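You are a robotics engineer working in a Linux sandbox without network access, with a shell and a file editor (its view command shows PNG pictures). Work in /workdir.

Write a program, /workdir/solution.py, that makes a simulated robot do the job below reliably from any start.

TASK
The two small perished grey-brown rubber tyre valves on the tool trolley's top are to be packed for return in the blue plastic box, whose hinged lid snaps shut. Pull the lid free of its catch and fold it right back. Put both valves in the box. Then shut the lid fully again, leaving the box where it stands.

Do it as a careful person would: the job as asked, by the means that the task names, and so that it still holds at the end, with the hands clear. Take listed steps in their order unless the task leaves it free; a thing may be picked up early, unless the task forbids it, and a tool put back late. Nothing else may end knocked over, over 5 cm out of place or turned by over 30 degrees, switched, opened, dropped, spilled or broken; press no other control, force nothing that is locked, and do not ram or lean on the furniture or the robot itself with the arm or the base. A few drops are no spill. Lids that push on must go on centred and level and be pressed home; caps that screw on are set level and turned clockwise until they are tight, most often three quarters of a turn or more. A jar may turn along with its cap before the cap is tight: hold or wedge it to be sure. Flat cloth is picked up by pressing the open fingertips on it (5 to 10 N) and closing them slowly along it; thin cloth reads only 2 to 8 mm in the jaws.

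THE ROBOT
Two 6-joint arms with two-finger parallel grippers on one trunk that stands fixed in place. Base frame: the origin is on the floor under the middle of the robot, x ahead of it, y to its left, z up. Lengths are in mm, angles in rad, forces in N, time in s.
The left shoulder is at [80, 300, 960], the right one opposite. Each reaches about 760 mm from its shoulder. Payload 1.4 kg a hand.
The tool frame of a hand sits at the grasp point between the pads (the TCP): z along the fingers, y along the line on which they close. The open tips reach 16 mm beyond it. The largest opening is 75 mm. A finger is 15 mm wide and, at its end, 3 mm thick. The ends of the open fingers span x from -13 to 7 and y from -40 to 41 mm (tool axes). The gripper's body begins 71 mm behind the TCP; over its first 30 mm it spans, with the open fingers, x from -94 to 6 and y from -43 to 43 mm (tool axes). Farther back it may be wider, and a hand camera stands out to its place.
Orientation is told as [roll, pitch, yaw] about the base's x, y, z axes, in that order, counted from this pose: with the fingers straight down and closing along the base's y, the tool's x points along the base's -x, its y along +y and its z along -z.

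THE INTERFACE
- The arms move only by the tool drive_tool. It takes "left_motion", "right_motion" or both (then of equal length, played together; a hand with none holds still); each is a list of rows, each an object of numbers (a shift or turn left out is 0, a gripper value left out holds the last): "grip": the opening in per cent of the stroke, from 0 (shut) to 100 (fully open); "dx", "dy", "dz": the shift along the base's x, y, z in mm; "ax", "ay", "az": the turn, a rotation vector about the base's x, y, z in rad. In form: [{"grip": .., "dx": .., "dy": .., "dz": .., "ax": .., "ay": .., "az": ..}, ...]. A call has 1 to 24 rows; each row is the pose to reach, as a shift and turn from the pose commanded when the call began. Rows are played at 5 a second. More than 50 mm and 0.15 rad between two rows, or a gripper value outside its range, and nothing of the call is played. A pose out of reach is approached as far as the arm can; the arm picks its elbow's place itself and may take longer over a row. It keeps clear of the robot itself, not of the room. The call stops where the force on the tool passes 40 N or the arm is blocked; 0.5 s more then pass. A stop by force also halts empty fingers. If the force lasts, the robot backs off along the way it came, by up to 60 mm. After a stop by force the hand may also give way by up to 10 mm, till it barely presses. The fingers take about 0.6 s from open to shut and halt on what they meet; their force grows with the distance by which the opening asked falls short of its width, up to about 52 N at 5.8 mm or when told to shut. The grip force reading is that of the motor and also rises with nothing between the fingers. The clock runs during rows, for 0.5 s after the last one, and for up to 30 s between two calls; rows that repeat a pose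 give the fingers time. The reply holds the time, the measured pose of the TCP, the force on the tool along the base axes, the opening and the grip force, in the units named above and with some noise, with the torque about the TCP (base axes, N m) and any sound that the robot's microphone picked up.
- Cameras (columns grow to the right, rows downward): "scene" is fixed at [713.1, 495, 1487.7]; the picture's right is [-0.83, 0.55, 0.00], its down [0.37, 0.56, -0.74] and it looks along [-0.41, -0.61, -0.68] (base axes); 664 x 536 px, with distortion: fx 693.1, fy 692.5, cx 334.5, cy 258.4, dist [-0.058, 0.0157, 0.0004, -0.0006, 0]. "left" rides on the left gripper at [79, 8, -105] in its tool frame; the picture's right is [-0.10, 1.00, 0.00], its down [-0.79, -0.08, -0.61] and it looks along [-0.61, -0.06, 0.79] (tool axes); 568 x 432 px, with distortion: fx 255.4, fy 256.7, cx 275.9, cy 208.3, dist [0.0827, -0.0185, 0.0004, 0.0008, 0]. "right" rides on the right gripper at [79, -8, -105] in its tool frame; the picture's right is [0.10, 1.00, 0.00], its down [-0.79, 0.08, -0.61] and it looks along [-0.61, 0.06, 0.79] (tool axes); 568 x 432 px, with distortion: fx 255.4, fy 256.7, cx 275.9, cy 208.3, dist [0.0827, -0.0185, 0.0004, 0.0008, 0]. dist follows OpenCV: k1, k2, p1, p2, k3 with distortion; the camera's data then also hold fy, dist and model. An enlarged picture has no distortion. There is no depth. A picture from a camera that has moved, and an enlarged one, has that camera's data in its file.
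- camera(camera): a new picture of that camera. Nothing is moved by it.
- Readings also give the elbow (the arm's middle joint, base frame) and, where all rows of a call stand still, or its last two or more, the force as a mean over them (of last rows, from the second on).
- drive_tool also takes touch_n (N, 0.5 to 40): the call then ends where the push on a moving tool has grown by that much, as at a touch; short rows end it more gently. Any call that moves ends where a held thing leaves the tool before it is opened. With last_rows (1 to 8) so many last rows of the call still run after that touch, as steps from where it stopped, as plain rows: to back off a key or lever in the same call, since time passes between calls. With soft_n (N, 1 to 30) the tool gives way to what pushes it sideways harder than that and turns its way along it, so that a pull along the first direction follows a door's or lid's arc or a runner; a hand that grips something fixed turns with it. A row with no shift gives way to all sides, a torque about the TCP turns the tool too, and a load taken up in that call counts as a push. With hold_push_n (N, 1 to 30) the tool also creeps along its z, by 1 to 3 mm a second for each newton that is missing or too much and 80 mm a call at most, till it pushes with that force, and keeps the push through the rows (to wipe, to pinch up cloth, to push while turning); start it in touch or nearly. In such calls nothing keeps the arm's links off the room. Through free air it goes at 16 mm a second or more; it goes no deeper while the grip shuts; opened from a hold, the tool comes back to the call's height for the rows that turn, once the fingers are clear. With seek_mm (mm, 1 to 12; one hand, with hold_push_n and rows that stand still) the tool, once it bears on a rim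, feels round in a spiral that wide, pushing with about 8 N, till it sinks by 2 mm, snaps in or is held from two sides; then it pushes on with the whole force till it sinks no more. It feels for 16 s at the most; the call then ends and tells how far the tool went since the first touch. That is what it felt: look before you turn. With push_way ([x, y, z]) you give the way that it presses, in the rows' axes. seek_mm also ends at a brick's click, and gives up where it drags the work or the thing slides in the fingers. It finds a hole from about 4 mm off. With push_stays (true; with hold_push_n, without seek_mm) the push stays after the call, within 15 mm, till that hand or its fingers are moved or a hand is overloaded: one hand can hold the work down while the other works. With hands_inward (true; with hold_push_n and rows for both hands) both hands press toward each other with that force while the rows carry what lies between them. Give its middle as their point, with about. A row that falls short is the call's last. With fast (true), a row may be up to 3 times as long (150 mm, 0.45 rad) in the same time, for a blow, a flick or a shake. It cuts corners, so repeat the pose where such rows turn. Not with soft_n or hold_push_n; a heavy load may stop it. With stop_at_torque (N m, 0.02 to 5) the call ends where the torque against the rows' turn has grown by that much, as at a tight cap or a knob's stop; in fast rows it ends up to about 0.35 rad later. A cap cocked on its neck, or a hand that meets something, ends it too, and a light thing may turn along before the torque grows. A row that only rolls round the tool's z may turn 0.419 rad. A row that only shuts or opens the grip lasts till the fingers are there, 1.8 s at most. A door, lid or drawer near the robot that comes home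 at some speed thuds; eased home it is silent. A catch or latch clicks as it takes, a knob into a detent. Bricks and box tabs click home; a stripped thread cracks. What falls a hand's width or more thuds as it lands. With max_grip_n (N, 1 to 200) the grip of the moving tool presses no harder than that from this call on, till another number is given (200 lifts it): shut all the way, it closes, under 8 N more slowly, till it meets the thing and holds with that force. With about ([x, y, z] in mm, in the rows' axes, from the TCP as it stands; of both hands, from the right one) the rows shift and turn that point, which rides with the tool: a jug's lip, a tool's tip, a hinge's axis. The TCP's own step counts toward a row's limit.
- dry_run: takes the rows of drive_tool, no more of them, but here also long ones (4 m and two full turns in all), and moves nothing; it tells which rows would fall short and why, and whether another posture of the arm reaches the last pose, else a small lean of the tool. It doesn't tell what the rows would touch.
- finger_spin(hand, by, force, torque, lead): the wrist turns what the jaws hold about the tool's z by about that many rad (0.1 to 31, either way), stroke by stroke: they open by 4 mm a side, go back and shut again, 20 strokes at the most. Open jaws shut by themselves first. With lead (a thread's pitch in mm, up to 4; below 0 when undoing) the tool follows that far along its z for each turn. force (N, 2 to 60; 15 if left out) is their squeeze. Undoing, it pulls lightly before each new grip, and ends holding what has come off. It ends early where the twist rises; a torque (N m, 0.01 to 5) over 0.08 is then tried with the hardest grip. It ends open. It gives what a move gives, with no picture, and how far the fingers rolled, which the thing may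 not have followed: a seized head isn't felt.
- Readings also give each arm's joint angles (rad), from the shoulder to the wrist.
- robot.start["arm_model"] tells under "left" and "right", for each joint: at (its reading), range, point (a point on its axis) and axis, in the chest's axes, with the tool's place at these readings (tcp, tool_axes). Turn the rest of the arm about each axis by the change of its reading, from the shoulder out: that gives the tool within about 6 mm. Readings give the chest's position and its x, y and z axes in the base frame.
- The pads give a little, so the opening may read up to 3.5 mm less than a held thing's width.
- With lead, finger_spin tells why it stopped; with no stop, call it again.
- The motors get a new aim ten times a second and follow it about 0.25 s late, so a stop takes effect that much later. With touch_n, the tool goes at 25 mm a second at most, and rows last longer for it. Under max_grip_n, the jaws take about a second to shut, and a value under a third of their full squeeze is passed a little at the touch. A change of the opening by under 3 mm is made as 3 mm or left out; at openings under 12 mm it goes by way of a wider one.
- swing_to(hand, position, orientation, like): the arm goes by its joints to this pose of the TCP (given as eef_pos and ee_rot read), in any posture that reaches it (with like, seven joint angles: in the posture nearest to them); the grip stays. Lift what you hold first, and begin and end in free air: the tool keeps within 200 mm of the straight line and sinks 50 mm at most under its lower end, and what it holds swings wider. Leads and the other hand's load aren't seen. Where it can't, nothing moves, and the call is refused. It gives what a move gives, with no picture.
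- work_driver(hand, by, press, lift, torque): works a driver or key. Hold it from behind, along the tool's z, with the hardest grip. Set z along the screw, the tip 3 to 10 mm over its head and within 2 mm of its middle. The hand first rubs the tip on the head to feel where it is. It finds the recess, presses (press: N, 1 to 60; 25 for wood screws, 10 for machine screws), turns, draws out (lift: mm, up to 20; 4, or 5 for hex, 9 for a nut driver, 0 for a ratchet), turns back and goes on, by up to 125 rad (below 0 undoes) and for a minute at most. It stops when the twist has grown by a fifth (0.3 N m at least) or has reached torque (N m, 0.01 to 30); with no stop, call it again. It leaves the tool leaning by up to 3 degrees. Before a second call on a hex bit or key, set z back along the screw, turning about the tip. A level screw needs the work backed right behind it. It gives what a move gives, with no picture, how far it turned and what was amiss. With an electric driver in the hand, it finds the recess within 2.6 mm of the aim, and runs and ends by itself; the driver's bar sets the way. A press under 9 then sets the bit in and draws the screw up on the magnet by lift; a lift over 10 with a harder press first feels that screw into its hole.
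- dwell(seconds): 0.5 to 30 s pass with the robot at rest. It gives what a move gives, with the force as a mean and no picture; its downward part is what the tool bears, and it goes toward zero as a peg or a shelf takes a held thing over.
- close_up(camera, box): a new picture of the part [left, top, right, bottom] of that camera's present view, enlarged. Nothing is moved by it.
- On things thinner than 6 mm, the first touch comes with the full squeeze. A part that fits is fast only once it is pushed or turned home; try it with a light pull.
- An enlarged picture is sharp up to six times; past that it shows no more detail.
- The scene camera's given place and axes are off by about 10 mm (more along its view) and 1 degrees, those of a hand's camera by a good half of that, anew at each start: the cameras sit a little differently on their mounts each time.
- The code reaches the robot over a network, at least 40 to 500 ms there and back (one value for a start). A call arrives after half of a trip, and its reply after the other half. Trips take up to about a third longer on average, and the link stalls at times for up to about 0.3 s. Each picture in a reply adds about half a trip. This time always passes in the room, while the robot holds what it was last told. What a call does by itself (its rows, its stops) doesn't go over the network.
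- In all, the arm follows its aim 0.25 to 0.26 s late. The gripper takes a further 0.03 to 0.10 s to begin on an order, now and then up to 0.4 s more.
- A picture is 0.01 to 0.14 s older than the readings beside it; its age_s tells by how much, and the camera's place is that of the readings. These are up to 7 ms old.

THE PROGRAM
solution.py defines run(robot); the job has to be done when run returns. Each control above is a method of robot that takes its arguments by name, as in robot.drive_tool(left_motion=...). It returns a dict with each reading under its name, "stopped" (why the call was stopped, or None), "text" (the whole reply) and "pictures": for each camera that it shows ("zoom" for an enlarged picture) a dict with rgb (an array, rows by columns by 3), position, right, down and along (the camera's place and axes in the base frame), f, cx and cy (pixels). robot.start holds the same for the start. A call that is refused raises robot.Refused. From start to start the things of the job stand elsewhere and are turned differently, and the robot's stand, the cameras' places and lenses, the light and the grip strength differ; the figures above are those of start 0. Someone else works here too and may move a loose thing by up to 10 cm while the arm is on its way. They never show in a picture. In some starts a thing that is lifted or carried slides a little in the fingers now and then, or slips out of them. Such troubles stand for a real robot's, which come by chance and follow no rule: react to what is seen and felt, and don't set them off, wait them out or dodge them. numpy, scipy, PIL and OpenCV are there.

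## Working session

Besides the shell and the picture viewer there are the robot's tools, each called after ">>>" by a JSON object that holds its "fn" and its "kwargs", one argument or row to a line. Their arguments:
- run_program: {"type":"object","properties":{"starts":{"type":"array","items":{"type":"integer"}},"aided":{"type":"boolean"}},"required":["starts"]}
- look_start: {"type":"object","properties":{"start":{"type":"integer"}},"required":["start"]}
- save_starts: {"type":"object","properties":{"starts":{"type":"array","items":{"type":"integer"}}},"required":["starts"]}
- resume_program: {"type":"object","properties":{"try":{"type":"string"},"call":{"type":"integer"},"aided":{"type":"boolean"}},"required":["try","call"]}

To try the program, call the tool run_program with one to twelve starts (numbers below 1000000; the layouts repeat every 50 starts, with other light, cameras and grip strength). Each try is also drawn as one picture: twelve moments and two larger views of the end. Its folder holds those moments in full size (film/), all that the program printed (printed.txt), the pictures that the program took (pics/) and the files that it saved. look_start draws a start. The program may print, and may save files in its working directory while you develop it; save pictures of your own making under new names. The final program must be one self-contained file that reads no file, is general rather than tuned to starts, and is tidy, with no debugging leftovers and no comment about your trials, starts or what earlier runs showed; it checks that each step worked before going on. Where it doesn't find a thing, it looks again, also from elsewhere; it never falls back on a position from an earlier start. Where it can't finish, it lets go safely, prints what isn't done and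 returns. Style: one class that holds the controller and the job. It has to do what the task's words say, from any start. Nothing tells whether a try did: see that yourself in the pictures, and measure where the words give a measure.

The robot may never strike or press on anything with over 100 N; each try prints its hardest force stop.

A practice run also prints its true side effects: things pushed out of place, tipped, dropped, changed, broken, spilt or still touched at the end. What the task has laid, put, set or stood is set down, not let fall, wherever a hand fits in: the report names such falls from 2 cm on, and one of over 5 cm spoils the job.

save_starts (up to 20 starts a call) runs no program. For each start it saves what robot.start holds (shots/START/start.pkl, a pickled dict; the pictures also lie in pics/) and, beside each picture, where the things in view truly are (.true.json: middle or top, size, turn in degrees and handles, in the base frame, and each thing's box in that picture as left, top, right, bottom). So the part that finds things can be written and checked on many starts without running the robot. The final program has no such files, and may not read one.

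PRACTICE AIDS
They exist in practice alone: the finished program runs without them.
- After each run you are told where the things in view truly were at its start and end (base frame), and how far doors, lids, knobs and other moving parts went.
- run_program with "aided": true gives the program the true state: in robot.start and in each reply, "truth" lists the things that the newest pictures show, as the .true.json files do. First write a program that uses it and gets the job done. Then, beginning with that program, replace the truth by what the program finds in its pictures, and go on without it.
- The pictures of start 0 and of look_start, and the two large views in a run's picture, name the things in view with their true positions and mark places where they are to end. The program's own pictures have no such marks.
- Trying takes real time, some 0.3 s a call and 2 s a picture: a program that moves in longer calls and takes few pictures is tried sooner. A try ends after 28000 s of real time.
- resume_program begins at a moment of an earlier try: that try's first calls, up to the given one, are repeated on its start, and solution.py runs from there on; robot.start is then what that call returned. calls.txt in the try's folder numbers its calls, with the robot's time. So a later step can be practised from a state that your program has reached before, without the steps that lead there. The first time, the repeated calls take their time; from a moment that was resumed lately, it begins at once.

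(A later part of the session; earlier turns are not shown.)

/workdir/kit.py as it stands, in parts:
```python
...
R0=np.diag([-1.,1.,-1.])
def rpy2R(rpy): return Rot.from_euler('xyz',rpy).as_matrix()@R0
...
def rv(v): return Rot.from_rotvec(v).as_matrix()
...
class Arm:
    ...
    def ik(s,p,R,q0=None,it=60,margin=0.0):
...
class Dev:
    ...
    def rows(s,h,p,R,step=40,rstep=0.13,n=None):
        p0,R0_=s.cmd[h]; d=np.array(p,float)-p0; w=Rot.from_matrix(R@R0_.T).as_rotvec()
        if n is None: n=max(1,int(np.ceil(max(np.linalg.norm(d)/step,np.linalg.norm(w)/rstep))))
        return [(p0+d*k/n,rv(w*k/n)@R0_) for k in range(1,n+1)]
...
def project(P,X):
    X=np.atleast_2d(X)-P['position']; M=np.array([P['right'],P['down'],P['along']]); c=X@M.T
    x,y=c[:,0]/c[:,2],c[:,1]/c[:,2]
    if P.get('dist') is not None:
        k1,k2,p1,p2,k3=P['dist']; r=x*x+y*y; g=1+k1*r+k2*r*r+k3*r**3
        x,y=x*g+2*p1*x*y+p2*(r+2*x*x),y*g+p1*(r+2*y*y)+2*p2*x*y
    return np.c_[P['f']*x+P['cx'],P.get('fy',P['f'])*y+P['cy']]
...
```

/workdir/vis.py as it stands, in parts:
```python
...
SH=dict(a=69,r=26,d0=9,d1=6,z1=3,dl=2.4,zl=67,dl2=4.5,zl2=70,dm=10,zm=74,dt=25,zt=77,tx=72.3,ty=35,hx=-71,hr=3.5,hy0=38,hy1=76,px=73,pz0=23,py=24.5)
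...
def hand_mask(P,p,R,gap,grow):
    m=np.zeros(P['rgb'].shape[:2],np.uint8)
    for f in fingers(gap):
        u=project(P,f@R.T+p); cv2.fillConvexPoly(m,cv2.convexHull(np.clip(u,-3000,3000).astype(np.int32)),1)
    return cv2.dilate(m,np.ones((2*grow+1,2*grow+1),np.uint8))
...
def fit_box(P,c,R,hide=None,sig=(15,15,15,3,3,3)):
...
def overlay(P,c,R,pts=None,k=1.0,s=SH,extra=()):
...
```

View /workdir/tmp/m0.png

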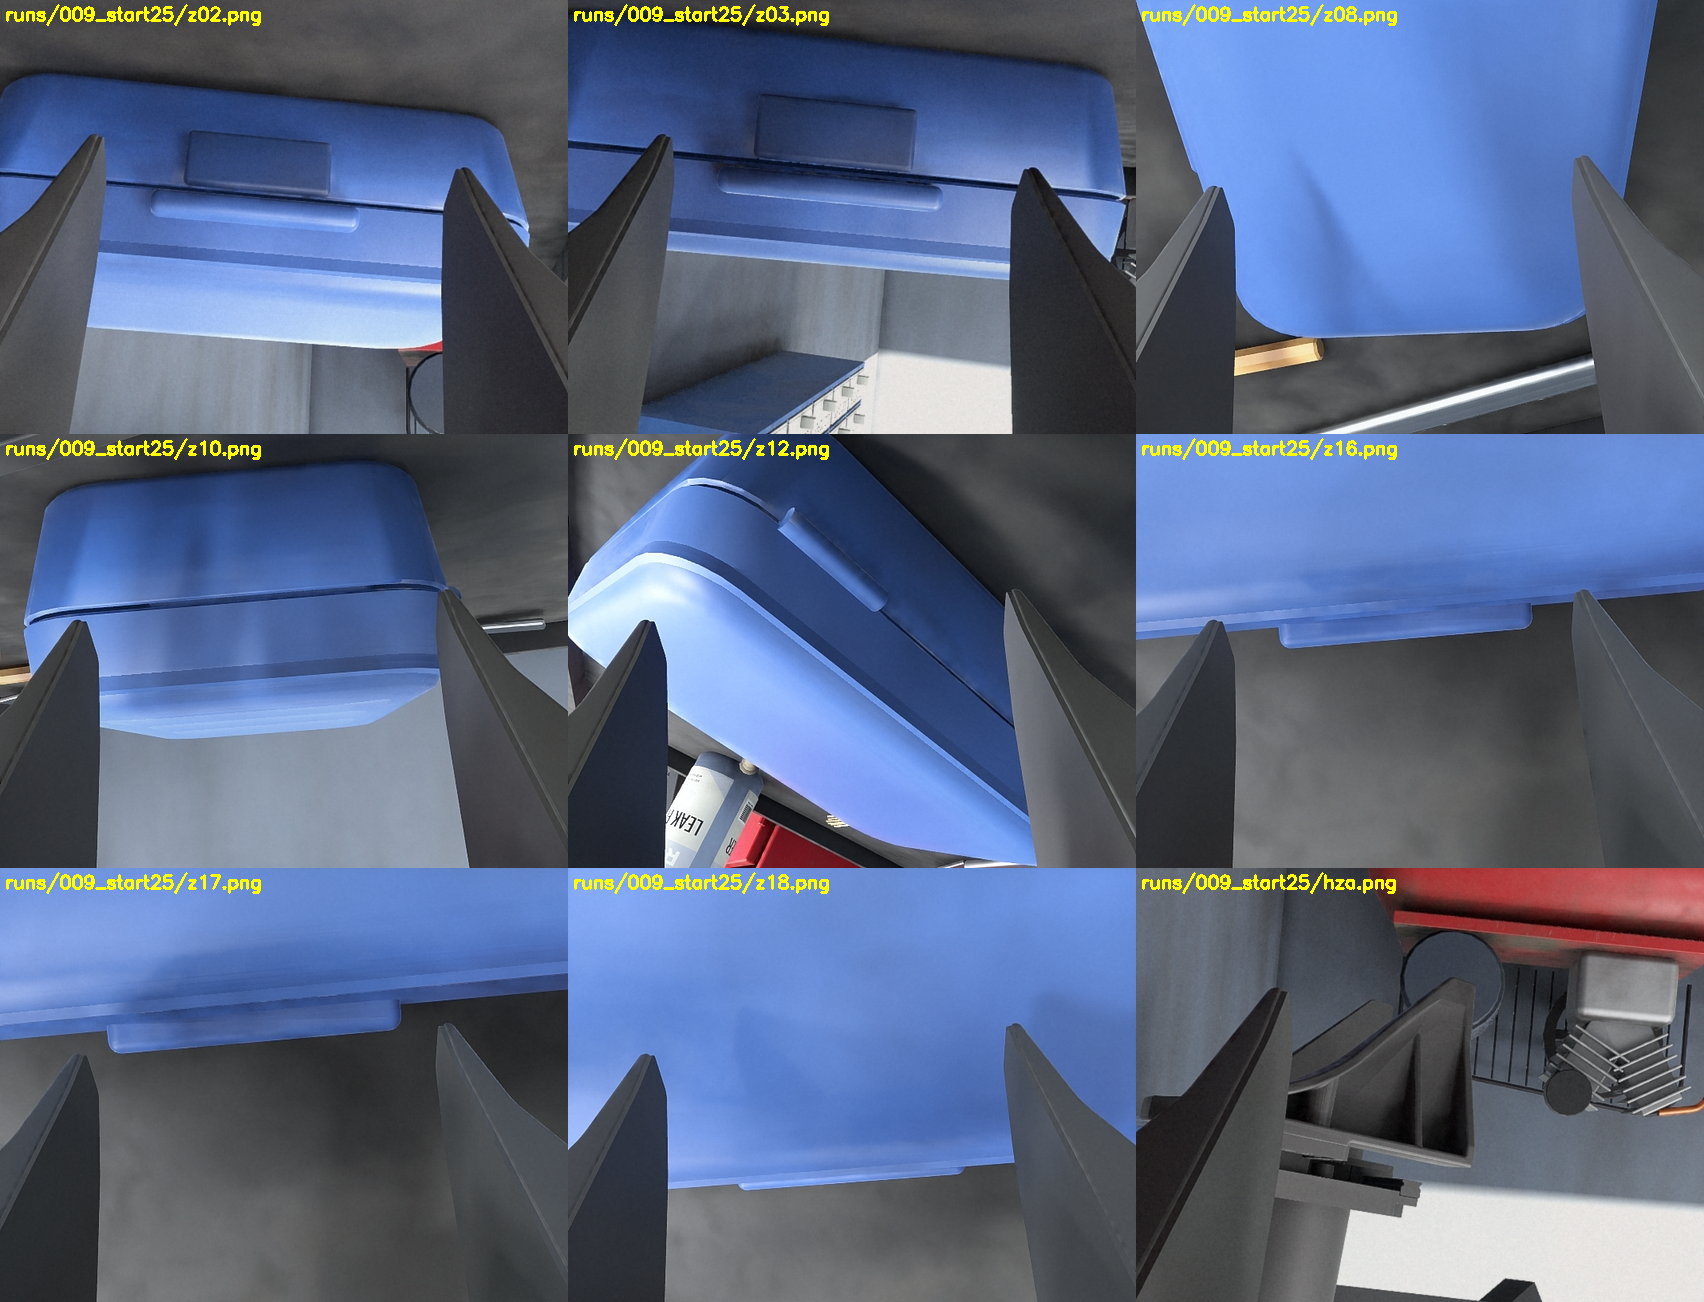

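```bash
cd /workdir && cat > tmp/fric.py <<'E'
import sys; sys.path.insert(0,'/workdir')
from kit import *
np.set_printoptions(precision=3,suppress=True,linewidth=200)
d=pickle.load(open('shots/25/start.pkl','rb'))
A={h:Arm(d['arm_model'][h]) for h in('left','right')}
print(d['arm_model']['left'])
L=pickle.load(open('runs/009_start25/log.pkl','rb'))
prev={h:np.array(d[h+'_joint angles'])[A[h].idx] for h in A}
for l in L:
    if 'left_eef_pos' not in l: continue
    for h in A:
        q=np.array(l[h+'_joint angles'])[A[h].idx]
        if np.abs(q-prev[h]).max()<0.01: continue
        qc,e=A[h].ik(*l['cmd'][h],q)
        print(h[0],'q',q,'dq',np.sign(np.round(q-prev[h],2)),'cmd-meas',(qc-q)*1000,round(e,1))
        prev[h]=q
E
python3 tmp/fric.py
```

```text
{'at': [0.00524, 0.46565, 0.0, 1.62804, 1.04563, 1.57813, -0.00524], 'range': [[-2.58309, 3.01942], [-1.53589, 2.05949], [0.0, 0.0], [0.03491, 3.05433], [-1.53589, 1.53589], [0.03491, 3.10669], [-2.05949, 2.05949]], 'point': [[60.0, 300.0, -40.9], [80.0, 299.9, 0.0], [80.0, 299.9, 0.0], [198.5, 299.3, 235.9], [440.7, 298.0, 165.6], [480.4, 297.8, 91.6], [441.0, 298.3, 56.3]], 'axis': [[0.0, 0.0, -1.0], [0.0052, 1.0, 0.0], [0.0, 0.0, 0.0], [0.0052, 1.0, 0.0], [0.0052, 1.0, 0.0], [1.0, -0.0052, 0.0024], [-0.0024, -0.0072, 1.0]], 'slides': [False, False, False, False, False, False, False], 'tcp': [397.3, 299.7, -74.8], 'tool_axes': [[-0.9999, 0.0105, -0.0023], [0.0105, 0.9999, 0.0073], [0.0024, 0.0072, -1.0]]}
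l q [-0.251  0.201  1.637  1.318  1.581 -0.26 ] dq [-1. -1.  1.  1.  0. -1.] cmd-meas [  6.154  -7.789 -24.258  13.975  -3.954   5.13 ] 0.1
r q [-0.005  0.058  1.628  1.464  1.566 -0.005] dq [ 0. -1. -1.  1.  0.  0.] cmd-meas [  2.183  -7.059 -14.553   9.116  -0.367   2.02 ] 0.1
r q [ 0.398  0.037  1.623  1.393  1.567 -0.003] dq [ 1. -1.  0. -1.  0.  0.] cmd-meas [ -2.597   3.483 -10.751  -4.224   3.233  -1.711] 0.0
r q [ 0.735  0.686  1.077  1.145  1.459 -0.466] dq [ 1.  1. -1. -1. -1. -1.] cmd-meas [ -1.98   18.929 -22.182   4.217 -10.116  -8.598] 0.1
r q [ 0.693  0.557  1.679  0.375  1.286 -0.449] dq [-1. -1.  1. -1. -1.  1.] cmd-meas [ -2.721 -12.194  -1.077   0.747 -10.248  -0.008] 0.0
r q [ 0.651  0.531  1.998 -0.204  1.138 -0.382] dq [-1. -1.  1. -1. -1.  1.] cmd-meas [ -4.94   -4.93    4.235  -3.624 -10.708   1.678] 0.0
r q [ 0.73   0.691  1.075  1.138  1.442 -0.475] dq [ 1.  1. -1.  1.  1. -1.] cmd-meas [  3.024  14.022 -20.403  11.38    6.841   0.362] 0.1
r q [ 0.401  0.051  1.604  1.386  1.569 -0.005] dq [-1. -1.  1.  1.  1.  1.] cmd-meas [ -5.515 -10.429   8.249   2.74    1.222   0.347] 0.0
l q [0.124 0.442 1.206 1.487 1.573 0.119] dq [ 1.  1. -1.  1. -1.  1.] cmd-meas [  5.617  24.897 -38.912  20.431  -2.08   10.636] 0.2
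l q [0.318 0.6   1.054 1.381 1.571 0.026] dq [ 1.  1. -1. -1.  0. -1.] cmd-meas [  9.128  18.105 -13.314   1.775   2.601   1.011] 0.1
l q [0.314 0.735 1.101 1.25  1.573 0.016] dq [ 0.  1.  1. -1.  0. -1.] cmd-meas [-1.491 22.35  -8.693 -8.062 -1.502 -3.465] 0.1
l q [ 0.297 -0.171  2.475  0.342  1.573 -0.003] dq [-1. -1.  1. -1.  0. -1.] cmd-meas [ 0.082 -6.265 -0.173  2.117 -3.528  0.465] 0.0
l q [ 0.227 -0.365  2.852 -0.127  1.522 -0.052] dq [-1. -1.  1. -1. -1. -1.] cmd-meas [ -30.696  -33.165   78.609 -111.081  -28.973  -16.535] 0.0
l q [ 0.023  0.225  1.737  1.     1.395 -0.761] dq [-1.  1. -1.  1. -1. -1.] cmd-meas [-37.99  -24.851  51.242 -55.755 -40.87  -31.127] 0.0
l q [-0.134  0.787  1.25   1.403  1.065 -1.229] dq [-1.  1. -1.  1. -1. -1.] cmd-meas [-35.013   4.06   24.589 -20.276 -52.949 -32.03 ] 0.0
l q [ 0.325  0.628  1.166  1.36   1.625 -1.585] dq [ 1. -1. -1. -1.  1. -1.] cmd-meas [-25.574 -25.448  31.615 -18.457 -54.09  -35.407] 0.0
l q [ 0.667  0.737  1.005  1.466  1.782 -1.251] dq [ 1.  1. -1.  1.  1.  1.] cmd-meas [-20.224 -24.977  53.896 -43.534 -44.32  -17.736] 0.0
l q [ 0.665  0.75   1.208  1.241  1.782 -1.25 ] dq [ 0.  1.  1. -1.  0.  0.] cmd-meas [-18.223 -17.422  55.081 -43.279 -44.32  -18.738] 0.0
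l q [ 0.78   0.958  1.037  1.403  2.08  -1.072] dq [ 1.  1. -1.  1.  1.  1.] cmd-meas [-10.336 -25.975  55.12  -54.049 -34.808 -22.202] 0.2
l q [ 0.798  1.025  1.018  1.375  2.08  -1.049] dq [ 1.  1. -1. -1.  0.  1.] cmd-meas [ -9.046 -39.118  75.838 -71.949 -39.647 -23.969] 0.0
l q [ 0.618  0.771  1.251  1.243  1.963 -1.276] dq [-1. -1.  1. -1. -1. -1.] cmd-meas [-24.093 -50.123  52.724 -37.915 -53.865 -34.9  ] 0.0
l q [ 0.333  0.454  1.285  1.529  1.67  -0.175] dq [-1. -1.  1.  1. -1.  1.] cmd-meas [-174.856 -267.181  176.498  -35.505  -98.923  333.258] 0.1
l q [ 0.419  0.49   1.234  1.534  1.658 -0.084] dq [ 1.  1. -1.  1. -1.  1.] cmd-meas [148.178 -89.886  29.209 -55.709 -87.151 651.2  ] 0.0
r q [ 0.349 -0.054  1.857  0.932  0.75  -1.038] dq [-1. -1.  1. -1. -1. -1.] cmd-meas [-3.653 -0.905 -0.287  3.641 -7.731 -7.123] 0.0
l q [0.394 0.492 1.236 1.531 1.637 0.059] dq [-1.  0.  0.  0. -1.  1.] cmd-meas [ 129.83  -338.471  344.631 -123.505  -66.099 2000.49 ] 7.0
```

```bash
cd /workdir && for r in 004_start5 005_start5 006_start5 008_start5; do echo == $r; cut -c1-260 runs/$r/printed.txt | head -60; done
```

```text
== 004_start5
dict_keys(['stopped', 'text', 'clock', 'left_eef_pos', 'left_ee_rot', 'left_wrist_force', 'left_torque', 'left_finger_gap', 'left_gripper_force', 'left_joint angles', 'left_elbow', 'right_eef_pos', 'right_ee_rot', 'right_wrist_force', 'right_torque', 'right_fi
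[{'name': 'lunch box lid', 'centre': [540.0, 117.0, 837.0], 'handles': [[471.0, 113.0, 820.0]], 'moves': 'turns', 'axis': [-0.06, 1.0, 0.0], 'pivot': [614.0, 121.0, 814.0], 'now': -0.0, 'shut_open': [0.0, 105.0]}, {'name': 'perished snap-in valve', 'centre': [
[1]  t=1.1 left pos [377.6 299.9 954.9] err [-2.4 -0.1 -5.1] roterr [-0.1  0.6  0. ] F [-0.5, 0.4, -1.9] T [-0.02, -0.04, 0.01] gap 75.1 gf 0.0 stop None
     ["left joints allow a turn about the tool's z of: [2.094, -2.094]"]
dict_keys(['stopped', 'text', 'clock', 'left_eef_pos', 'left_ee_rot', 'left_wrist_force', 'left_torque', 'left_finger_gap', 'left_gripper_force', 'left_joint angles', 'left_elbow', 'right_eef_pos', 'right_ee_rot', 'right_wrist_force', 'right_torque', 'right_fi
clock: 1.1
left_eef_pos: [377.6, 299.9, 954.9]
left_ee_rot: [-0.001, 0.01, 0.0]
left_wrist_force: [-0.5, 0.4, -1.9]
left_torque: [-0.02, -0.04, 0.01]
left_finger_gap: 75.1
left_gripper_force: 0.0
left_joint angles: [0.0, 0.358, 0.0, 1.503, 1.292, 1.569, 0.0]
left_elbow: [171.9, 299.8, 1207.0]
right_eef_pos: [396.9, -299.5, 884.7]
right_ee_rot: [-0.007, -0.002, 0.012]
right_wrist_force: [-0.3, 0.2, 0.6]
right_torque: [0.0, -0.02, -0.02]
right_finger_gap: 75.1
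right_gripper_force: 0.1
right_joint angles: [0.007, 0.464, 0.0, 1.632, 1.042, 1.578, -0.005]
right_elbow: [197.8, -298.9, 1196.2]
left joints allow a turn about the tool's z of: [2.094, -2.094]
chest position: [0.1, 0.1, 960.1]
chest axes: [[1.0, 0.0, 0.0], [0.0, 1.0, 0.0], [0.0, 0.0, 1.0]]
[2]  t=2.9 left pos [430.6 112.4 932.1] err [-0.4 -0.6  2.1] roterr [-0.6 -0.5 -0.1] F [-9.8, 4.4, -2.9] T [-0.07, -0.06, -0.07] gap 75.1 gf 0.0 stop None
     ["left joints allow a turn about the tool's z of: [2.618, -1.571]"]
[4]  t=4.8 left pos [430.8 114.6 846.3] err [-0.2  1.6 -3.7] roterr [0.2 0.8 0.1] F [4.0, -1.7, -0.1] T [0.0, 0.12, -0.04] gap 75.1 gf 0.1 stop None
     ["left joints allow a turn about the tool's z of: [2.618, -1.571]"]
[7]  t=7.4 left pos [441.  114.  815.8] err [ 0.   1.  -4.2] roterr [-0.1  1.1  0.2] F [5.2, -2.2, -2.2] T [-0.06, 0.06, 0.0] gap 75.1 gf 0.0 stop None
     ["left joints allow a turn about the tool's z of: [2.618, -1.571]"]
[12]  t=11.0 right pos [ 378.9 -199.8  975.9] err [-1.1  0.2 -4.1] roterr [-0.2  0.3  0.5] F [-1.9, -0.6, -1.1] T [0.01, -0.04, 0.07] gap 75.1 gf 0.1 stop None
     ["right joints allow a turn about the tool's z of: [1.745, -2.443]"]
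[13]  t=14.2 right pos [448.6 -89.7 880.4] err [-2.4 -2.7  0.4] roterr [-0.4  0.4 -0.5] F [-0.5, -0.9, -0.1] T [-0.06, 0.08, -0.01] gap 75.1 gf 0.1 stop None
     ["right joints allow a turn about the tool's z of: [3.142, -1.047]"]
[16]  t=16.6 right pos [455.6 -28.4 826.7] err [ 4.6 -1.4  6.7] roterr [-0.  -1.1 -0.5] F [-2.9, -1.2, 2.9] T [-0.09, -0.01, 0.0] gap 75.1 gf 0.1 stop None
     ["right joints allow a turn about the tool's z of: [2.967, -1.047]"]
[19]  t=19.6 left pos [440.1 114.7 814.4] err [-0.9  1.7 -5.6] roterr [-0.1  1.   0.2] F [2.3, -1.6, -0.7] T [-0.01, 0.02, -0.05] gap 0.0 gf 40.7 stop None
     ["left joints allow a turn about the tool's z of: [2.618, -1.571]"]
== 005_start5
[1]  t=1.1 left pos [377.8 299.7 955.4] err [-2.2 -0.3 -4.6] roterr [-0.1  0.7  0. ] F [2.4, 0.4, -0.6] T [-0.02, -0.03, 0.0] gap 75.1 gf 0.0 stop None
     ["left joints allow a turn about the tool's z of: [2.094, -2.094]"]
[2]  t=4.9 left pos [422.2 114.5 923.8] err [1.2 1.5 3.8] roterr [-0.7 -0.6  0.6] F [-0.7, 1.3, 3.2] T [0.04, 0.02, 0.01] gap 30.3 gf 0.0 stop None
     ["left joints allow a turn about the tool's z of: [0.698, -3.316]"]
[3]  t=6.3 left pos [425.2 115.  837. ] err [-0.8  2.   2. ] roterr [-0.5 -0.2  0.3] F [-2.4, 1.4, 4.9] T [0.05, 0.07, 0.14] gap 30.3 gf 0.0 stop None
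     ["left joints allow a turn about the tool's z of: [0.698, -3.316]"]
[4]  t=7.9 right pos [ 379.8 -200.1  976.8] err [-0.2 -0.1 -3.2] roterr [-0.2  0.3  0.4] F [-4.8, -1.8, -2.7] T [0.07, -0.04, 0.08] gap 75.1 gf 0.0 stop None
     ["right joints allow a turn about the tool's z of: [1.745, -2.443]"]
[5]  t=11.1 right pos [452.3 -89.4 885.6] err [ 1.3 -2.4  5.6] roterr [ 0.  -0.8 -0.4] F [0.8, -0.8, 1.8] T [-0.05, 0.07, -0.08] gap 75.1 gf 0.1 stop None
     ["right joints allow a turn about the tool's z of: [3.142, -1.047]"]
[6]  t=12.5 right pos [461.4 -36.9 836.1] err [0.4 0.1 6.1] roterr [-0.2 -0.4 -0.2] F [-0.8, -1.3, 1.5] T [-0.08, 0.05, -0.04] gap 75.1 gf 0.0 stop None
     ["right joints allow a turn about the tool's z of: [3.142, -1.047]"]
== 006_start5
[2]  t=15.8 left pos [429.9 113.8 823. ] err [-0.1 -1.3  0. ] roterr [0.2 0.4 0.1] F [-2.0, 0.4, 3.7] T [0.01, 0.06, 0.03] gap 0.0 gf 43.6 stop None
     ["left joints allow a turn about the tool's z of: [0.698, -3.316]"]
       lunch box [543.0, 117.0, 791.0] {'yaw': -87.0, 'tilt': 0}
       lunch box lid [540.0, 117.0, 837.0] {'now': -0.0, 'handles': [[471.0, 113.0, 820.0]]}
[4]  t=18.3 left pos [445.9 113.1 824. ] err [-0.1 -2.   1. ] roterr [ 0.  -0.4 -0.1] F [-2.9, 1.4, 2.9] T [-0.07, -0.06, 0.07] gap 0.0 gf 44.2 stop None
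     ["left joints allow a turn about the tool's z of: [0.698, -3.316]"]
       lunch box [543.0, 117.0, 792.0] {'yaw': -87.0, 'tilt': 0}
       lunch box lid [541.0, 117.0, 837.0] {'now': -0.0, 'handles': [[471.0, 113.0, 821.0]]}
[6]  t=20.2 left pos [445.4 113.6 825.3] err [-0.6 -1.5 -5.7] roterr [ 0.6  0.2 -0.1] F [0.5, -1.5, -5.1] T [-0.05, -0.09, 0.05] gap 0.0 gf 43.8 stop None
     ["left joints allow a turn about the tool's z of: [0.698, -3.316]"]
       lunch box [543.0, 117.0, 792.0] {'yaw': -87.0, 'tilt': 0}
       lunch box lid [541.0, 117.0, 837.0] {'now': -0.0, 'handles': [[471.0, 113.0, 821.0]]}
[9]  t=22.6 left pos [445.8 113.2 832.2] err [-0.2 -1.9 -6.8] roterr [ 0.8  0.3 -0.1] F [2.5, -2.1, -4.1] T [-0.03, -0.08, 0.04] gap 0.0 gf 43.7 stop None
     ["left joints allow a turn about the tool's z of: [0.698, -3.316]"]
       lunch box [544.0, 117.0, 792.0] {'yaw': -87.0, 'tilt': 0}
       lunch box lid [541.0, 117.0, 837.0] {'now': -0.0, 'handles': [[472.0, 113.0, 821.0]]}
[12]  t=25.0 left pos [444.5 114.  836.2] err [ -1.5  -1.1 -10.8] roterr [ 1.4  1.1 -0.5] F [0.9, -1.4, -3.9] T [-0.03, -0.05, 0.07] gap 0.0 gf 43.5 stop None
     ["left joints allow a turn about the tool's z of: [0.698, -3.316]"]
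       lunch box [544.0, 117.0, 792.0] {'yaw': -87.0, 'tilt': 0}
       lunch box lid [542.0, 117.0, 837.0] {'now': 0.0, 'handles': [[472.0, 114.0, 821.0]]}
[15]  t=27.3 left pos [444.9 113.4 843.5] err [ -1.1  -1.7 -11.5] roterr [ 1.3  1.2 -0.5] F [1.1, -2.3, -4.2] T [-0.06, -0.06, 0.04] gap 0.0 gf 43.8 stop None
     ["left joints allow a turn about the tool's z of: [0.698, -3.316]"]
       lunch box [545.0, 117.0, 795.0] {'yaw': -87.0, 'tilt': 3}
       lunch box lid [545.0, 117.0, 841.0] {'now': 0.0, 'handles': [[475.0, 113.0, 828.0]]}
== 008_start5
[1]  t=1.3 left pos [400.2 300.3 928.4] err [ 0.2  0.3 -1.6] roterr [-0.2  0.9  0.1] F [5.5, 0.6, 2.0] T [-0.01, 0.07, 0.02] gap 0.0 gf 44.2 stop None
[2] over mat t=2.9 left pos [477.4 300.1 831.4] err [-2.6  0.1  1.4] roterr [-0.2  0.1  0. ] F [-6.5, -0.1, 0.6] T [0.0, 0.0, -0.03] gap 0.0 gf 44.2 stop None
[3] down 800 t=5.4 left pos [483.6 300.  806. ] err [3.6 0.  6. ] roterr [-0.2 -0.5  0. ] F [0.9, 0.4, 2.2] T [-0.02, 0.03, -0.04] gap 0.0 gf 44.2 stop None
[4] down 790 t=7.0 left pos [483.3 300.2 795.3] err [3.3 0.2 5.3] roterr [-0.1 -0.7  0.1] F [0.5, 0.2, 1.7] T [-0.01, 0.05, -0.02] gap 0.0 gf 43.7 stop None
[5] down 780 t=8.7 left pos [483.  300.4 790.4] err [ 3.   0.4 10.4] roterr [-0.1 -0.8  0.1] F [0.0, -0.6, 5.4] T [-0.11, 0.11, 0.01] gap 0.0 gf 44.0 stop None
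[6] down 770 t=10.3 left pos [483.  300.2 789.5] err [ 3.   0.2 19.5] roterr [-0.1 -0.8  0.1] F [-2.5, 0.8, 9.5] T [-0.03, 0.1, -0.03] gap 0.0 gf 44.4 stop None
[7] down 760 t=11.9 left pos [483.3 300.  788.5] err [ 3.3  0.  28.5] roterr [-0.1 -0.8  0.1] F [-3.4, -0.3, 14.0] T [0.03, 0.18, 0.01] gap 0.0 gf 44.0 stop None
[8] down 750 t=13.5 left pos [483.4 300.1 787.5] err [ 3.4  0.1 37.5] roterr [-0.1 -0.8  0.1] F [-5.1, 1.2, 18.2] T [0.0, 0.24, -0.03] gap 0.0 gf 44.1 stop None
[9] down 740 t=15.1 left pos [483.5 300.1 786.2] err [ 3.5  0.1 46.2] roterr [-0.1 -0.8  0.1] F [-7.6, -0.1, 23.3] T [0.03, 0.34, -0.01] gap 0.0 gf 44.2 stop None
[10] drag t=16.7 left pos [483.4 297.9 786.5] err [ 3.4  7.9 46.5] roterr [ 1.1 -0.8  0.1] F [-8.0, 1.9, 23.1] T [-0.06, 0.37, -0.04] gap 0.0 gf 44.0 stop None
[11] drag t=18.4 left pos [483.6 296.  786.4] err [ 3.6 16.  46.4] roterr [ 3.1 -0.8  0.4] F [-9.1, 1.8, 23.9] T [-0.03, 0.39, -0.1] gap 0.0 gf 44.2 stop None
[12] drag t=20.0 left pos [483.3 294.4 786.5] err [ 3.3 24.4 46.5] roterr [ 5.  -0.8  0.8] F [-8.6, 4.8, 22.9] T [0.0, 0.37, -0.07] gap 0.0 gf 43.4 stop None
[13] drag t=21.6 left pos [483.2 292.6 786.6] err [ 3.2 32.6 46.6] roterr [ 6.8 -0.7  1.2] F [-7.9, 5.7, 22.5] T [-0.01, 0.36, -0.07] gap 0.0 gf 44.2 stop None
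[14] drag t=23.2 left pos [483.4 291.  786.5] err [ 3.4 41.  46.5] roterr [ 8.8 -0.8  1.5] F [-6.6, 5.9, 22.6] T [0.05, 0.44, -0.07] gap 0.0 gf 43.7 stop None
[15] drag t=24.8 left pos [483.4 288.9 786.3] err [ 3.4 48.9 46.3] roterr [10.8 -0.8  1.8] F [-8.4, 8.1, 22.8] T [0.03, 0.31, -0.12] gap 0.0 gf 44.1 stop None
[16]  t=26.6 left pos [476.3 269.7 891.6] err [-3.7 -0.3 -8.4] roterr [0.5 1.  0.1] F [-3.5, 0.6, -2.7] T [0.05, -0.08, 0.04] gap 0.0 gf 44.3 stop None
[17]  t=28.4 left pos [532.8 117.3 893.9] err [-0.2  0.3  3.9] roterr [-0.3 -0.4 -0.2] F [-9.7, 4.6, -3.5] T [-0.04, -0.06, -0.05] gap 0.0 gf 44.7 stop None
[18] down 870 t=30.5 left pos [533.2 115.8 876.2] err [ 0.2 -1.2  6.2] roterr [-0.4 -0.4 -0.2] F [-0.4, -0.3, 0.8] T [0.02, 0.07, -0.09] gap 0.0 gf 44.6 stop None
[19] down 860 t=32.1 left pos [534.1 115.4 868.1] err [ 1.1 -1.6  8.1] roterr [-0.5 -0.6 -0.3] F [-0.1, 0.3, 2.5] T [0.0, 0.06, -0.03] gap 0.0 gf 43.6 stop None
[20] down 850 t=33.7 left pos [533.4 115.  867.4] err [ 0.4 -2.  17.4] roterr [-0.5 -0.8 -0.3] F [4.4, -2.3, 7.1] T [0.01, 0.1, -0.04] gap 0.0 gf 43.5 stop None
[21] down 840 t=35.3 left pos [533.3 115.3 866.4] err [ 0.3 -1.7 26.4] roterr [-0.7 -1.  -0.2] F [7.0, -2.5, 11.8] T [0.06, 0.2, -0.02] gap 0.0 gf 43.4 stop None
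[22] down 830 t=36.9 left pos [533.  115.1 865.7] err [ 0.  -1.9 35.7] roterr [-0.8 -1.4 -0.2] F [5.1, -1.8, 13.6] T [0.04, 0.26, 0.0] gap 0.0 gf 44.5 stop None
[23] down 820 t=38.5 left pos [532.8 115.1 864.7] err [-0.2 -1.9 44.7] roterr [-0.8 -1.6 -0.2] F [2.4, -0.4, 15.6] T [0.13, 0.38, 0.01] gap 0.0 gf 44.2 stop None
[24] down 810 t=40.2 left pos [532.3 115.3 864. ] err [-0.7 -1.7 54. ] roterr [-1.  -1.9 -0.2] F [-0.4, -0.7, 17.5] T [0.16, 0.44, 0.03] gap 0.0 gf 44.3 stop None
[25] drag t=41.8 left pos [532.3 117.  864.1] err [ -0.7 -10.   54.1] roterr [-1.8 -2.1 -0.6] F [-1.6, -1.9, 17.6] T [0.16, 0.43, 0.05] gap 0.0 gf 44.6 stop None
       lunch box [543.0, 117.0, 792.0] {'yaw': -87.0, 'tilt': 0}
       lunch box lid [540.0, 117.0, 837.0] {'now': -0.0, 'handles': [[471.0, 113.0, 820.0]]}
[27] drag t=43.9 left pos [532.1 118.4 864. ] err [ -0.9 -18.6  54. ] roterr [-3.4 -2.2 -1. ] F [-0.3, -2.9, 18.6] T [0.1, 0.41, 0.05] gap 0.0 gf 44.6 stop None
       lunch box [543.0, 117.0, 792.0] {'yaw': -87.0, 'tilt': 0}
       lunch box lid [540.0, 117.0, 837.0] {'now': -0.0, 'handles': [[471.0, 113.0, 820.0]]}
[29] drag t=46.0 left pos [532.3 120.  863.8] err [ -0.7 -27.   53.8] roterr [-5.2 -2.4 -1.4] F [-1.5, -4.0, 17.3] T [0.14, 0.4, 0.05] gap 0.0 gf 44.5 stop None
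       lunch box [543.0, 117.0, 792.0] {'yaw': -87.0, 'tilt': 0}
       lunch box lid [540.0, 117.0, 837.0] {'now': -0.0, 'handles': [[471.0, 113.0, 820.0]]}
[31] drag t=48.1 left pos [532.3 121.6 863.9] err [ -0.7 -35.4  53.9] roterr [-6.7 -2.4 -2. ] F [-2.3, -4.1, 16.2] T [0.13, 0.41, 0.08] gap 0.0 gf 44.5 stop None
       lunch box [543.0, 117.0, 792.0] {'yaw': -87.0, 'tilt': 0}
       lunch box lid [541.0, 117.0, 837.0] {'now': -0.0, 'handles': [[471.0, 113.0, 820.0]]}
[33] drag t=50.2 left pos [540.2 129.6 864.6] err [  7.2 -37.4  54.6] roterr [-8.1 -3.8 -1.9] F [-2.3, -3.6, 16.2] T [-0.09, 0.31, 0.03] gap 0.0 gf 44.1 stop None
       lunch box [552.0, 124.0, 792.0] {'yaw': -86.0, 'tilt': 0}
       lunch box lid [549.0, 124.0, 837.0] {'now': -0.0, 'handles': [[480.0, 120.0, 820.0]]}
```

```bash
cd /workdir && cat > lib.py <<'E'
"""experiment library"""
import numpy as np, cv2, pickle
from scipy import ndimage as ndi
from scipy.optimize import least_squares
from scipy.spatial.transform import Rotation as Rot
import vis
from vis import *
vis.SH.update(a=69.4,r=27.1,d0=9.8,d1=6.3,z1=3.6,dl=2.7,zl=67.1,dl2=4.3,zl2=68.2,dm=9.4,zm=72.1,dt=25.1,zt=73.8,tx=71.8,ty=34.5,hx=-70.3,hr=4,hy0=38.4,hy1=77.8,px=71.9,pz0=22.3,py=23.9)
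np.set_printoptions(precision=2,suppress=True,linewidth=200)
rad=np.radians
def H(R=np.eye(3),p=(0,0,0)):
    T=np.eye(4); T[:3,:3]=R; T[:3,3]=p; return T
def tr(x=0,y=0,z=0): return H(p=(x,y,z))
def rx(a): return H(rv([rad(a),0,0]))
def ry(a): return H(rv([0,rad(a),0]))
def rz(a): return H(rv([0,0,rad(a)]))
inv=np.linalg.inv
def app(T,X): return np.asarray(X,float)@T[:3,:3].T+T[:3,3]
def logR(R): return Rot.from_matrix(R).as_rotvec()
def twist(A,B): return np.r_[B[:3,3]-A[:3,3],logR(B[:3,:3]@A[:3,:3].T)]
DOWN=H(R0)
TIP=np.array([7.,0,16.])
BAND=np.array([3,12,10,4,5,3])*1e-3
class Lab:
    def __init__(s,robot):
        s.r=robot; s.last=dict(robot.start); s.truth=robot.start.get('truth'); s.n=0; s.log=[]
        m=robot.start.get('arm_model') or pickle.load(open('/workdir/shots/25/start.pkl','rb'))['arm_model']
        s.arm={h:Arm(m[h]) for h in('left','right')}
        s.dirn={h:np.zeros(6) for h in s.arm}; s.off={h:np.zeros(3) for h in s.arm}
        s.aim={h:s.tool(h) for h in s.arm}; s.v=True; s.box={}
    def tool(s,h): return H(rpy2R(s.last[h+'_ee_rot']),s.last[h+'_eef_pos'])
    def q(s,h): return np.array(s.last[h+'_joint angles'])[[0,1,3,4,5,6]]
    def gap(s,h): return s.last[h+'_finger_gap']
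    def fk(s,h,q): p,R=s.arm[h].fk(q); return H(R,p)
    def ik(s,h,T,q0=None): return s.arm[h].ik(T[:3,3],T[:3,:3],s.q(h) if q0 is None else q0)
    def jac(s,h):
        p,R,P,A=s.arm[h].fk(s.q(h),True); return np.vstack([np.cross(A,p-P).T,A.T])
    def take(s,rep):
        s.last.update(rep); s.n+=1
        if rep.get('truth'): s.truth=rep['truth']
        return rep
    def show(s,h,tag=''):
        L=s.last; e=twist(s.aim[h],s.tool(h))
        print(f"[{s.n}] {tag} t={L['clock']} {h[0]} pos {L[h+'_eef_pos']} err {np.round(e[:3],1)} rot {np.round(np.degrees(e[3:]),1)} F {L[h+'_wrist_force']} T {L[h+'_torque']} gap {L[h+'_finger_gap']} gf {L[h+'_gripper_force']} stop {L.get('stopped')}")
    def drive(s,tw,gap=None,tag=None,**kw):
        """tw: {hand: list of twists from the present aim}"""
        n=max(len(t) for t in tw.values()); done={h:np.zeros(6) for h in tw}
        for a in range(0,n,24):
            args={}; q0={h:s.q(h) for h in tw}
            for h,t in tw.items():
                t=(list(t)+[t[-1]]*n)[:n][a:a+24]; rows=[]
                for e in t:
                    d=np.r_[e[:3]-done[h][:3],logR(rv(e[3:])@rv(done[h][3:]).T)]
                    row=dict(zip(('dx','dy','dz','ax','ay','az'),map(float,d)))
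                    g=gap.get(h) if isinstance(gap,dict) else gap
                    if g is not None: row['grip']=float(np.clip(g/0.75,0,100))
                    rows.append(row)
                args[h+'_motion']=rows; done[h]=t[-1]
                s.aim[h]=H(rv(d[3:])@s.aim[h][:3,:3],s.aim[h][:3,3]+d[:3])
            rep=s.take(s.r.drive_tool(**args,**kw))
            extra=[l for l in rep['text'].split('\n') if not l.startswith(('left_','right_','left joints','right joints','chest','clock'))]
            if extra: print('    !!',extra)
            for h in tw:
                dq=s.q(h)-q0[h]; s.dirn[h]=np.where(abs(dq)>0.0015,np.sign(dq),s.dirn[h])
                if tag is not None: s.show(h,tag)
            if rep['stopped'] or 'out of reach' in rep['text']:
                for h in tw: s.aim[h]=s.tool(h)
                break
        return rep
    def shift(s,h,d=(0,0,0),w=(0,0,0),gap=None,step=40,rstep=0.13,hold=0,tag=None,**kw):
        e=np.r_[d,w].astype(float); n=max(1,int(np.ceil(max(np.linalg.norm(e[:3])/step,np.linalg.norm(e[3:])/rstep))))
        return s.drive({h:[e*min(k,n)/n for k in range(1,n+1+hold)]},gap,tag,**kw)
    def line(s,h,T,**kw):
        e=twist(s.tool(h),T); return s.shift(h,e[:3],e[3:],**kw)
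    def joint(s,h,T,gap=None,tag=None):
        q0=s.q(h); q1,err=s.ik(h,T)
        if err>1: print('ik err',err,q1)
        T0=s.fk(h,q0); Ts=[s.fk(h,q0+(q1-q0)*k/60) for k in range(61)]; path=[]; last=T0
        for k in range(1,61):
            e=twist(last,Ts[min(k+1,60)])
            if k==60 or np.linalg.norm(e[:3])>42 or np.linalg.norm(e[3:])>0.135: path.append(twist(T0,Ts[k])); last=Ts[k]
        return s.drive({h:path},gap,tag)
    def settle(s,h,T,tol=1.0,tries=6):
        for k in range(tries):
            e=twist(s.tool(h),T)
            if np.linalg.norm(e[:3])<tol and np.linalg.norm(e[3:])<0.02: break
            J=s.jac(h); dq=np.linalg.solve(J,e); big=abs(dq)*np.maximum(np.linalg.norm(J[:3],axis=0),60)>0.4*tol
            dq=np.where(big,dq+np.sign(dq)*BAND*np.where(np.sign(dq)==s.dirn[h],0.1,0.8),0)
            t=J@dq; s.shift(h,t[:3],t[3:],step=12)
        e=twist(s.tool(h),T)
        if s.v: print('   settle',k,e[:3],np.degrees(e[3:]))
    def pic(s,cam,name=None,box=None):
        rep=s.r.camera(camera=cam) if box is None else s.r.close_up(camera=cam,box=[int(b) for b in box])
        s.take(rep); P=rep['pictures']; P=dict(P.get('zoom') or P[cam])
        if name:
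            cv2.imwrite(name+'.png',P['rgb'][...,::-1])
            pickle.dump((P,{k:v for k,v in s.last.items() if k!='pictures'}),open(name+'.pkl','wb'))
        P['position']=np.array(P['position'],float)
        if cam in s.off: P['position']=P['position']+s.tool(cam)[:3,:3]@s.off[cam]
        return P
    def thing(s,name): return [t for t in s.truth if t['name']==name]
    def status(s,pic=None):
        if pic: s.pic(*pic)
        b=s.thing('lunch box'); l=s.thing('lunch box lid')
        print('      BOX',[(t['centre'],t['yaw'],t['tilt']) for t in b],'LID',[(t['now'],t['handles']) for t in l])
    def true_box(s):
        t=s.thing('lunch box')[0]; l=s.thing('lunch box lid')[0]; f=np.array(t['centre'])-l['pivot']
        return tr(*t['centre'][:2],770)@rz(np.degrees(np.arctan2(f[1],f[0])))
    def calib(s,h,name=None):
        s.off[h]=np.zeros(3); P=s.pic(h,name,[170,120,390,290]); s.off[h]=tip_offset(P,s.tool(h),s.gap(h)); print('calib',h,s.off[h].tolist())
    def see(s,h,B,name=None):
        P=s.pic(h,name); T=s.tool(h)
        hide=hand_mask(P,T[:3,3],T[:3,:3],s.gap(h),7)
        c,R,pts,r=fit_box(P,B[:3,3],B[:3,:3],hide); B=H(R,c)
        if name: cv2.imwrite(name+'_o.png',overlay(P,c,R,pts,2))
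        g=s.gap(h)/2; rel=inv(B)@T
        if s.v: print('   see',name,'res %.2f n %d'%(np.median(abs(r)),len(r)),'box',c,np.degrees(Rot.from_matrix(R).as_euler('xyz')),'tips',app(rel,TIP+[0,g,0]),app(rel,TIP-[0,g,0]),'z',rel[:3,2])
        s.box[h]=B
        return B
def tip_offset(P,T,gap):
    f=cv2.GaussianBlur(P['rgb'].astype(np.float32),(0,0),1.0); bl=f[...,2]-f[...,0]; U=[];X=[]
    for sg in(1,-1):
        x=app(T,TIP+[0,sg*(gap/2+1.5),0]); u=project(P,x)[0].astype(int); w=70
        x0,y0=max(u[0]-w,0),max(u[1]-w,0); sub=bl[y0:u[1]+w,x0:u[0]+w]
        th=(np.percentile(sub,2)+np.percentile(sub,70))/2; l,n=ndi.label(sub<th)
        k=np.argmax(np.bincount(l[-1],minlength=2)[1:])+1; yy,xx=np.nonzero(l==k); top=yy<=yy.min()+2
        U.append([x0+xx[top].mean(),y0+yy.min()-0.5]); X.append(x)
    U=np.array(U);X=np.array(X)
    res=lambda o:(project(P,X-T[:3,:3]@o)-U).ravel()
    r=least_squares(res,np.zeros(3)); print('tip res',r.fun,U.ravel())
    return r.x
def grip_pose(mid,th,roll,yaw=0):
    """tool pose in the box frame: point between the tips' corners at mid, lean th toward the wall, roll about the front axis"""
    return tr(*mid)@rz(yaw)@rx(roll)@ry(th)@DOWN@tr(*-TIP)
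E
cat > tmp/t1.py <<'E'
import sys; sys.path.insert(0,'/workdir')
from lib import *
for n in('z08','z18'):
    P,L=pickle.load(open(f'runs/009_start25/{n}.pkl','rb')); T=H(rpy2R(L['left_ee_rot']),L['left_eef_pos'])
    print(tip_offset(P,T,L['left_finger_gap']), P['f'],P['cx'],P['cy'])
print(grip_pose([70,0,40],35,15))
d=pickle.load(open('shots/25/start.pkl','rb')); A={h:Arm(d['arm_model'][h]) for h in('left','right')}
B=tr(461,170,770)@rz(-110)
for h in A:
  for th in(25,35,45):
    for ro in(-15,0,15):
        T=B@grip_pose([70,0,40],th,ro); q,e=A[h].ik(T[:3,3],T[:3,:3]); print(h,th,ro,q,round(e,1))
E
python3 tmp/t1.py
```

```text
tip res [-0.62 -6.7   0.65  7.  ] [516.5  60.5  23.5  92.5]
[-27.17  -2.57  23.92] 661.1 274.1 225.3
tip res [-0.01 -0.12  0.01  0.13] [447.06 155.5   78.07 185.5 ]
[2.95 2.03 3.81] 661.1 274.1 225.3
[[-0.82  0.   -0.57 84.91]
 [-0.15  0.97  0.21 -2.35]
 [ 0.55  0.26 -0.79 48.78]
 [ 0.    0.    0.    1.  ]]
left 25 -15 [ 0.72  1.25  0.67  1.54  1.88 -1.19] 26.7
left 25 0 [ 0.75  0.95  1.22  1.16  1.97 -1.13] 0.1
left 25 15 [ 0.78  0.77  1.58  0.76  2.07 -1.09] 0.1
left 35 -15 [ 0.77  1.39  0.46  1.54  2.02 -1.12] 70.5
left 35 0 [ 0.8   1.07  1.09  1.28  2.12 -1.04] 0.1
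left 35 15 [ 0.83  0.9   1.43  0.91  2.22 -0.98] 0.1
left 45 -15 [ 0.81  1.56  0.2   1.54  2.16 -1.05] 96.5
left 45 0 [ 0.83  1.22  0.92  1.44  2.25 -0.93] 0.2
left 45 15 [ 0.85  1.06  1.24  1.11  2.36 -0.85] 0.2
right 25 -15 [0.63 0.84 1.46 0.59 1.12 2.06] 123.3
right 25 0 [0.7  0.74 1.64 0.38 1.36 2.06] 122.6
right 25 15 [0.77 0.68 1.79 0.17 1.6  2.06] 116.4
right 35 -15 [0.61 0.79 1.69 0.24 1.04 2.06] 136.0
right 35 0 [0.67 0.72 1.83 0.06 1.26 2.06] 125.8
right 35 15 [ 0.74  0.68  1.95 -0.14  1.49  2.06] 110.9
right 45 -15 [ 0.59  0.8   1.87 -0.13  0.97  2.06] 153.9
right 45 0 [ 0.64  0.75  1.97 -0.27  1.17  2.06] 133.1
right 45 15 [ 0.7   0.73  2.05 -0.44  1.38  2.06] 109.3
```

```bash
cd /workdir && cat > solution.py <<'E'
import sys; sys.path.insert(0,'/workdir')
from lib import *
def run(robot):
    s=Lab(robot); B=s.true_box(); h='left'
    s.line('left',tr(380,320,960)@DOWN)
    s.joint('right',tr(300,-250,1020)@DOWN)
    s.joint('right',B@tr(170,0,90)@ry(40)@rz(180)@DOWN,tag='watch')
    s.joint(h,B@grip_pose([25,0,125],15,10),tag='above')
    s.calib(h,'cal')
    B=s.see(h,B,'a0')
    s.joint(h,B@grip_pose([85,0,80],35,15),tag='pre')
    B=s.see(h,B,'a1')
    for i,mid in enumerate([[82,5,45],[74,5,41],[74,5,41]]):
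        T=B@grip_pose(mid,35,15); s.line(h,T); s.settle(h,T)
        B=s.see(h,B,'b%d'%i)
    s.status(('right','r0',[150,100,410,300]))
    pickle.dump((s.off,s.box,s.aim,s.dirn),open('/workdir/tmp/state.pkl','wb'))
    print(s.off,B.tolist())
E
```

```text
(no output)
```

>>> {"fn": "run_program", "kwargs": {
  "starts": [25],
  "aided": true
}}

```text
start 25: the program ran to its end; ended at 38 s after 33 calls; force stops 0; side effects: none; picture: runs/010_start25/film.png
truly, at the start (base frame, mm): lunch box lid middle [460.0, 167.0, 837.0], turned to -0.0 degrees (shut 0.0, open 105.0); perished snap-in valve middle [473.0, -100.0, 779.0], turned -133.0 degrees; perished snap-in valve middle [473.0, -149.0, 779.0], turned -172.0 degrees; leak finder bottle middle [470.0, -245.0, 865.0], turned -110.0 degrees; lunch box middle [461.0, 170.0, 791.0], turned -20.0 degrees; sockets drawer middle [438.0, 45.0, 676.0], slid to 0.0 (shut 0.0, open 349.0); fire hose nozzle middle [620.0, -465.0, 975.0], turned -90.0 degrees; paste brush middle [593.0, -73.0, 778.0], turned -98.0 degrees; spanners drawer middle [438.0, 45.0, 601.0], slid to 0.0 (shut 0.0, open 349.0); long tyre lever middle [690.0, 45.0, 777.0], turned -88.0 degrees
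truly, at the end (base frame, mm): lunch box lid middle [460.0, 167.0, 837.0], turned to -0.0 degrees (shut 0.0, open 105.0); perished snap-in valve middle [473.0, -100.0, 779.0], turned -133.0 degrees; perished snap-in valve middle [473.0, -149.0, 779.0], turned -172.0 degrees; lunch box middle [461.0, 170.0, 791.0], turned -20.0 degrees; sockets drawer middle [438.0, 45.0, 676.0], slid to 0.0 (shut 0.0, open 349.0); paste brush middle [593.0, -73.0, 778.0], turned -98.0 degrees; leak finder bottle middle [470.0, -245.0, 865.0], turned -110.0 degrees; spanners drawer middle [438.0, 45.0, 601.0], slid to 0.0 (shut 0.0, open 349.0); long tyre lever middle [690.0, 45.0, 777.0], turned -88.0 degrees; valves drawer middle [431.0, 45.0, 510.0], slid to 0.0 (shut 0.0, open 349.0); fitting trolley middle [523.0, 45.0, 395.0], turned -90.0 degrees
truly, parts that move: lunch box lid turns from 0 (shut) to 105 (open) degrees: -0 at the start, -0 to -0 on the way, -0 at the end; sockets drawer slides from 0 (shut) to 349 (open) mm: 0 at the start, 0 to 0 on the way, 0 at the end; spanners drawer slides from 0 (shut) to 349 (open) mm: 0 at the start, 0 to 0 on the way, 0 at the end; valves drawer slides from 0 (shut) to 349 (open) mm: 0 at the start, 0 to 0 on the way, 0 at the end
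.035 rad)']
    !! ['left hand out of reach, approached as far as the arm can: row 1 (row 1: the arm would meet the other arm; short by 11.0 mm and 0.035 rad)']
    !! ['left hand out of reach, approached as far as the arm can: row 1 (row 1: the arm would meet the other arm; short by 10.0 mm and 0.035 rad)']
    !! ['left hand out of reach, approached as far as the arm can: row 1 (row 1: the arm would meet the other arm; short by 11.0 mm and 0.035 rad)']
    !! ['left hand out of reach, approached as far as the arm can: row 1 (row 1: the arm would meet the other arm; short by 12.0 mm and 0.035 rad)']
   settle 5 [ -8.55 -59.21 -95.84] [ 18.62 -12.84   2.01]
   see b1 res 0.22 n 450 box [463.59 167.47 772.59] [   1.53    0.48 -109.18] tips [ 16.93  32.27 136.94] [ 20.87 -41.73 126.03] z [-0.23  0.13 -0.96]
    !! ['left hand out of reach, approached as far as the arm can: row 1 (row 1: the arm would meet the other arm; short by 29.0 mm and 0.105 rad)']
    !! ['left hand out of reach, approached as far as the arm can: row 1 (row 1: the arm would meet the other arm; short by 11.0 mm and 0.035 rad)']
    !! ['left hand out of reach, approached as far as the arm can: row 1 (row 1: the arm would meet the other arm; short by 12.0 mm and 0.035 rad)']
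    !! ['left hand out of reach, approached as far as the arm can: row 1 (row 1: the arm would meet the other arm; short by 12.0 mm and 0.035 rad)']
    !! ['left hand out of reach, approached as far as the arm can: row 1 (row 1: the arm would meet the other arm; short by 12.0 mm and 0.035 rad)']
    !! ['left hand out of reach, approached as far as the arm can: row 1 (row 1: the arm would meet the other arm; short by 12.0 mm and 0.035 rad)']
    !! ['left hand out of reach, approached as far as the arm can: row 1 (row 1: the arm would meet the other arm; short by 11.0 mm and 0.035 rad)']
   settle 5 [ -8.52 -59.22 -95.82] [ 18.63 -12.81   2.01]
   see b2 res 0.22 n 451 box [463.59 167.49 772.59] [   1.5     0.49 -109.17] tips [ 16.91  32.2  136.96] [ 20.84 -41.79 126.01] z [-0.23  0.13 -0.96]
      BOX [([461.0, 170.0, 791.0], -20.0, 0)] LID [(-0.0, [[437.0, 102.0, 820.0]])]
{'left': array([2.7 , 2.15, 4.07]), 'right': array([0., 0., 0.])} [[-0.3284256912775189, 0.9441282437173791, -0.027539512051247456, 463.5871571374276], [-0.9444903425271265, -0.32853888876785575, 0.0004375387673817086, 167.4898715898241], [-0.008634707978519457, 0.026154502142450704, 0.9996206199532931, 772.5936973621834], [0.0, 0.0, 0.0, 1.0]]
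```

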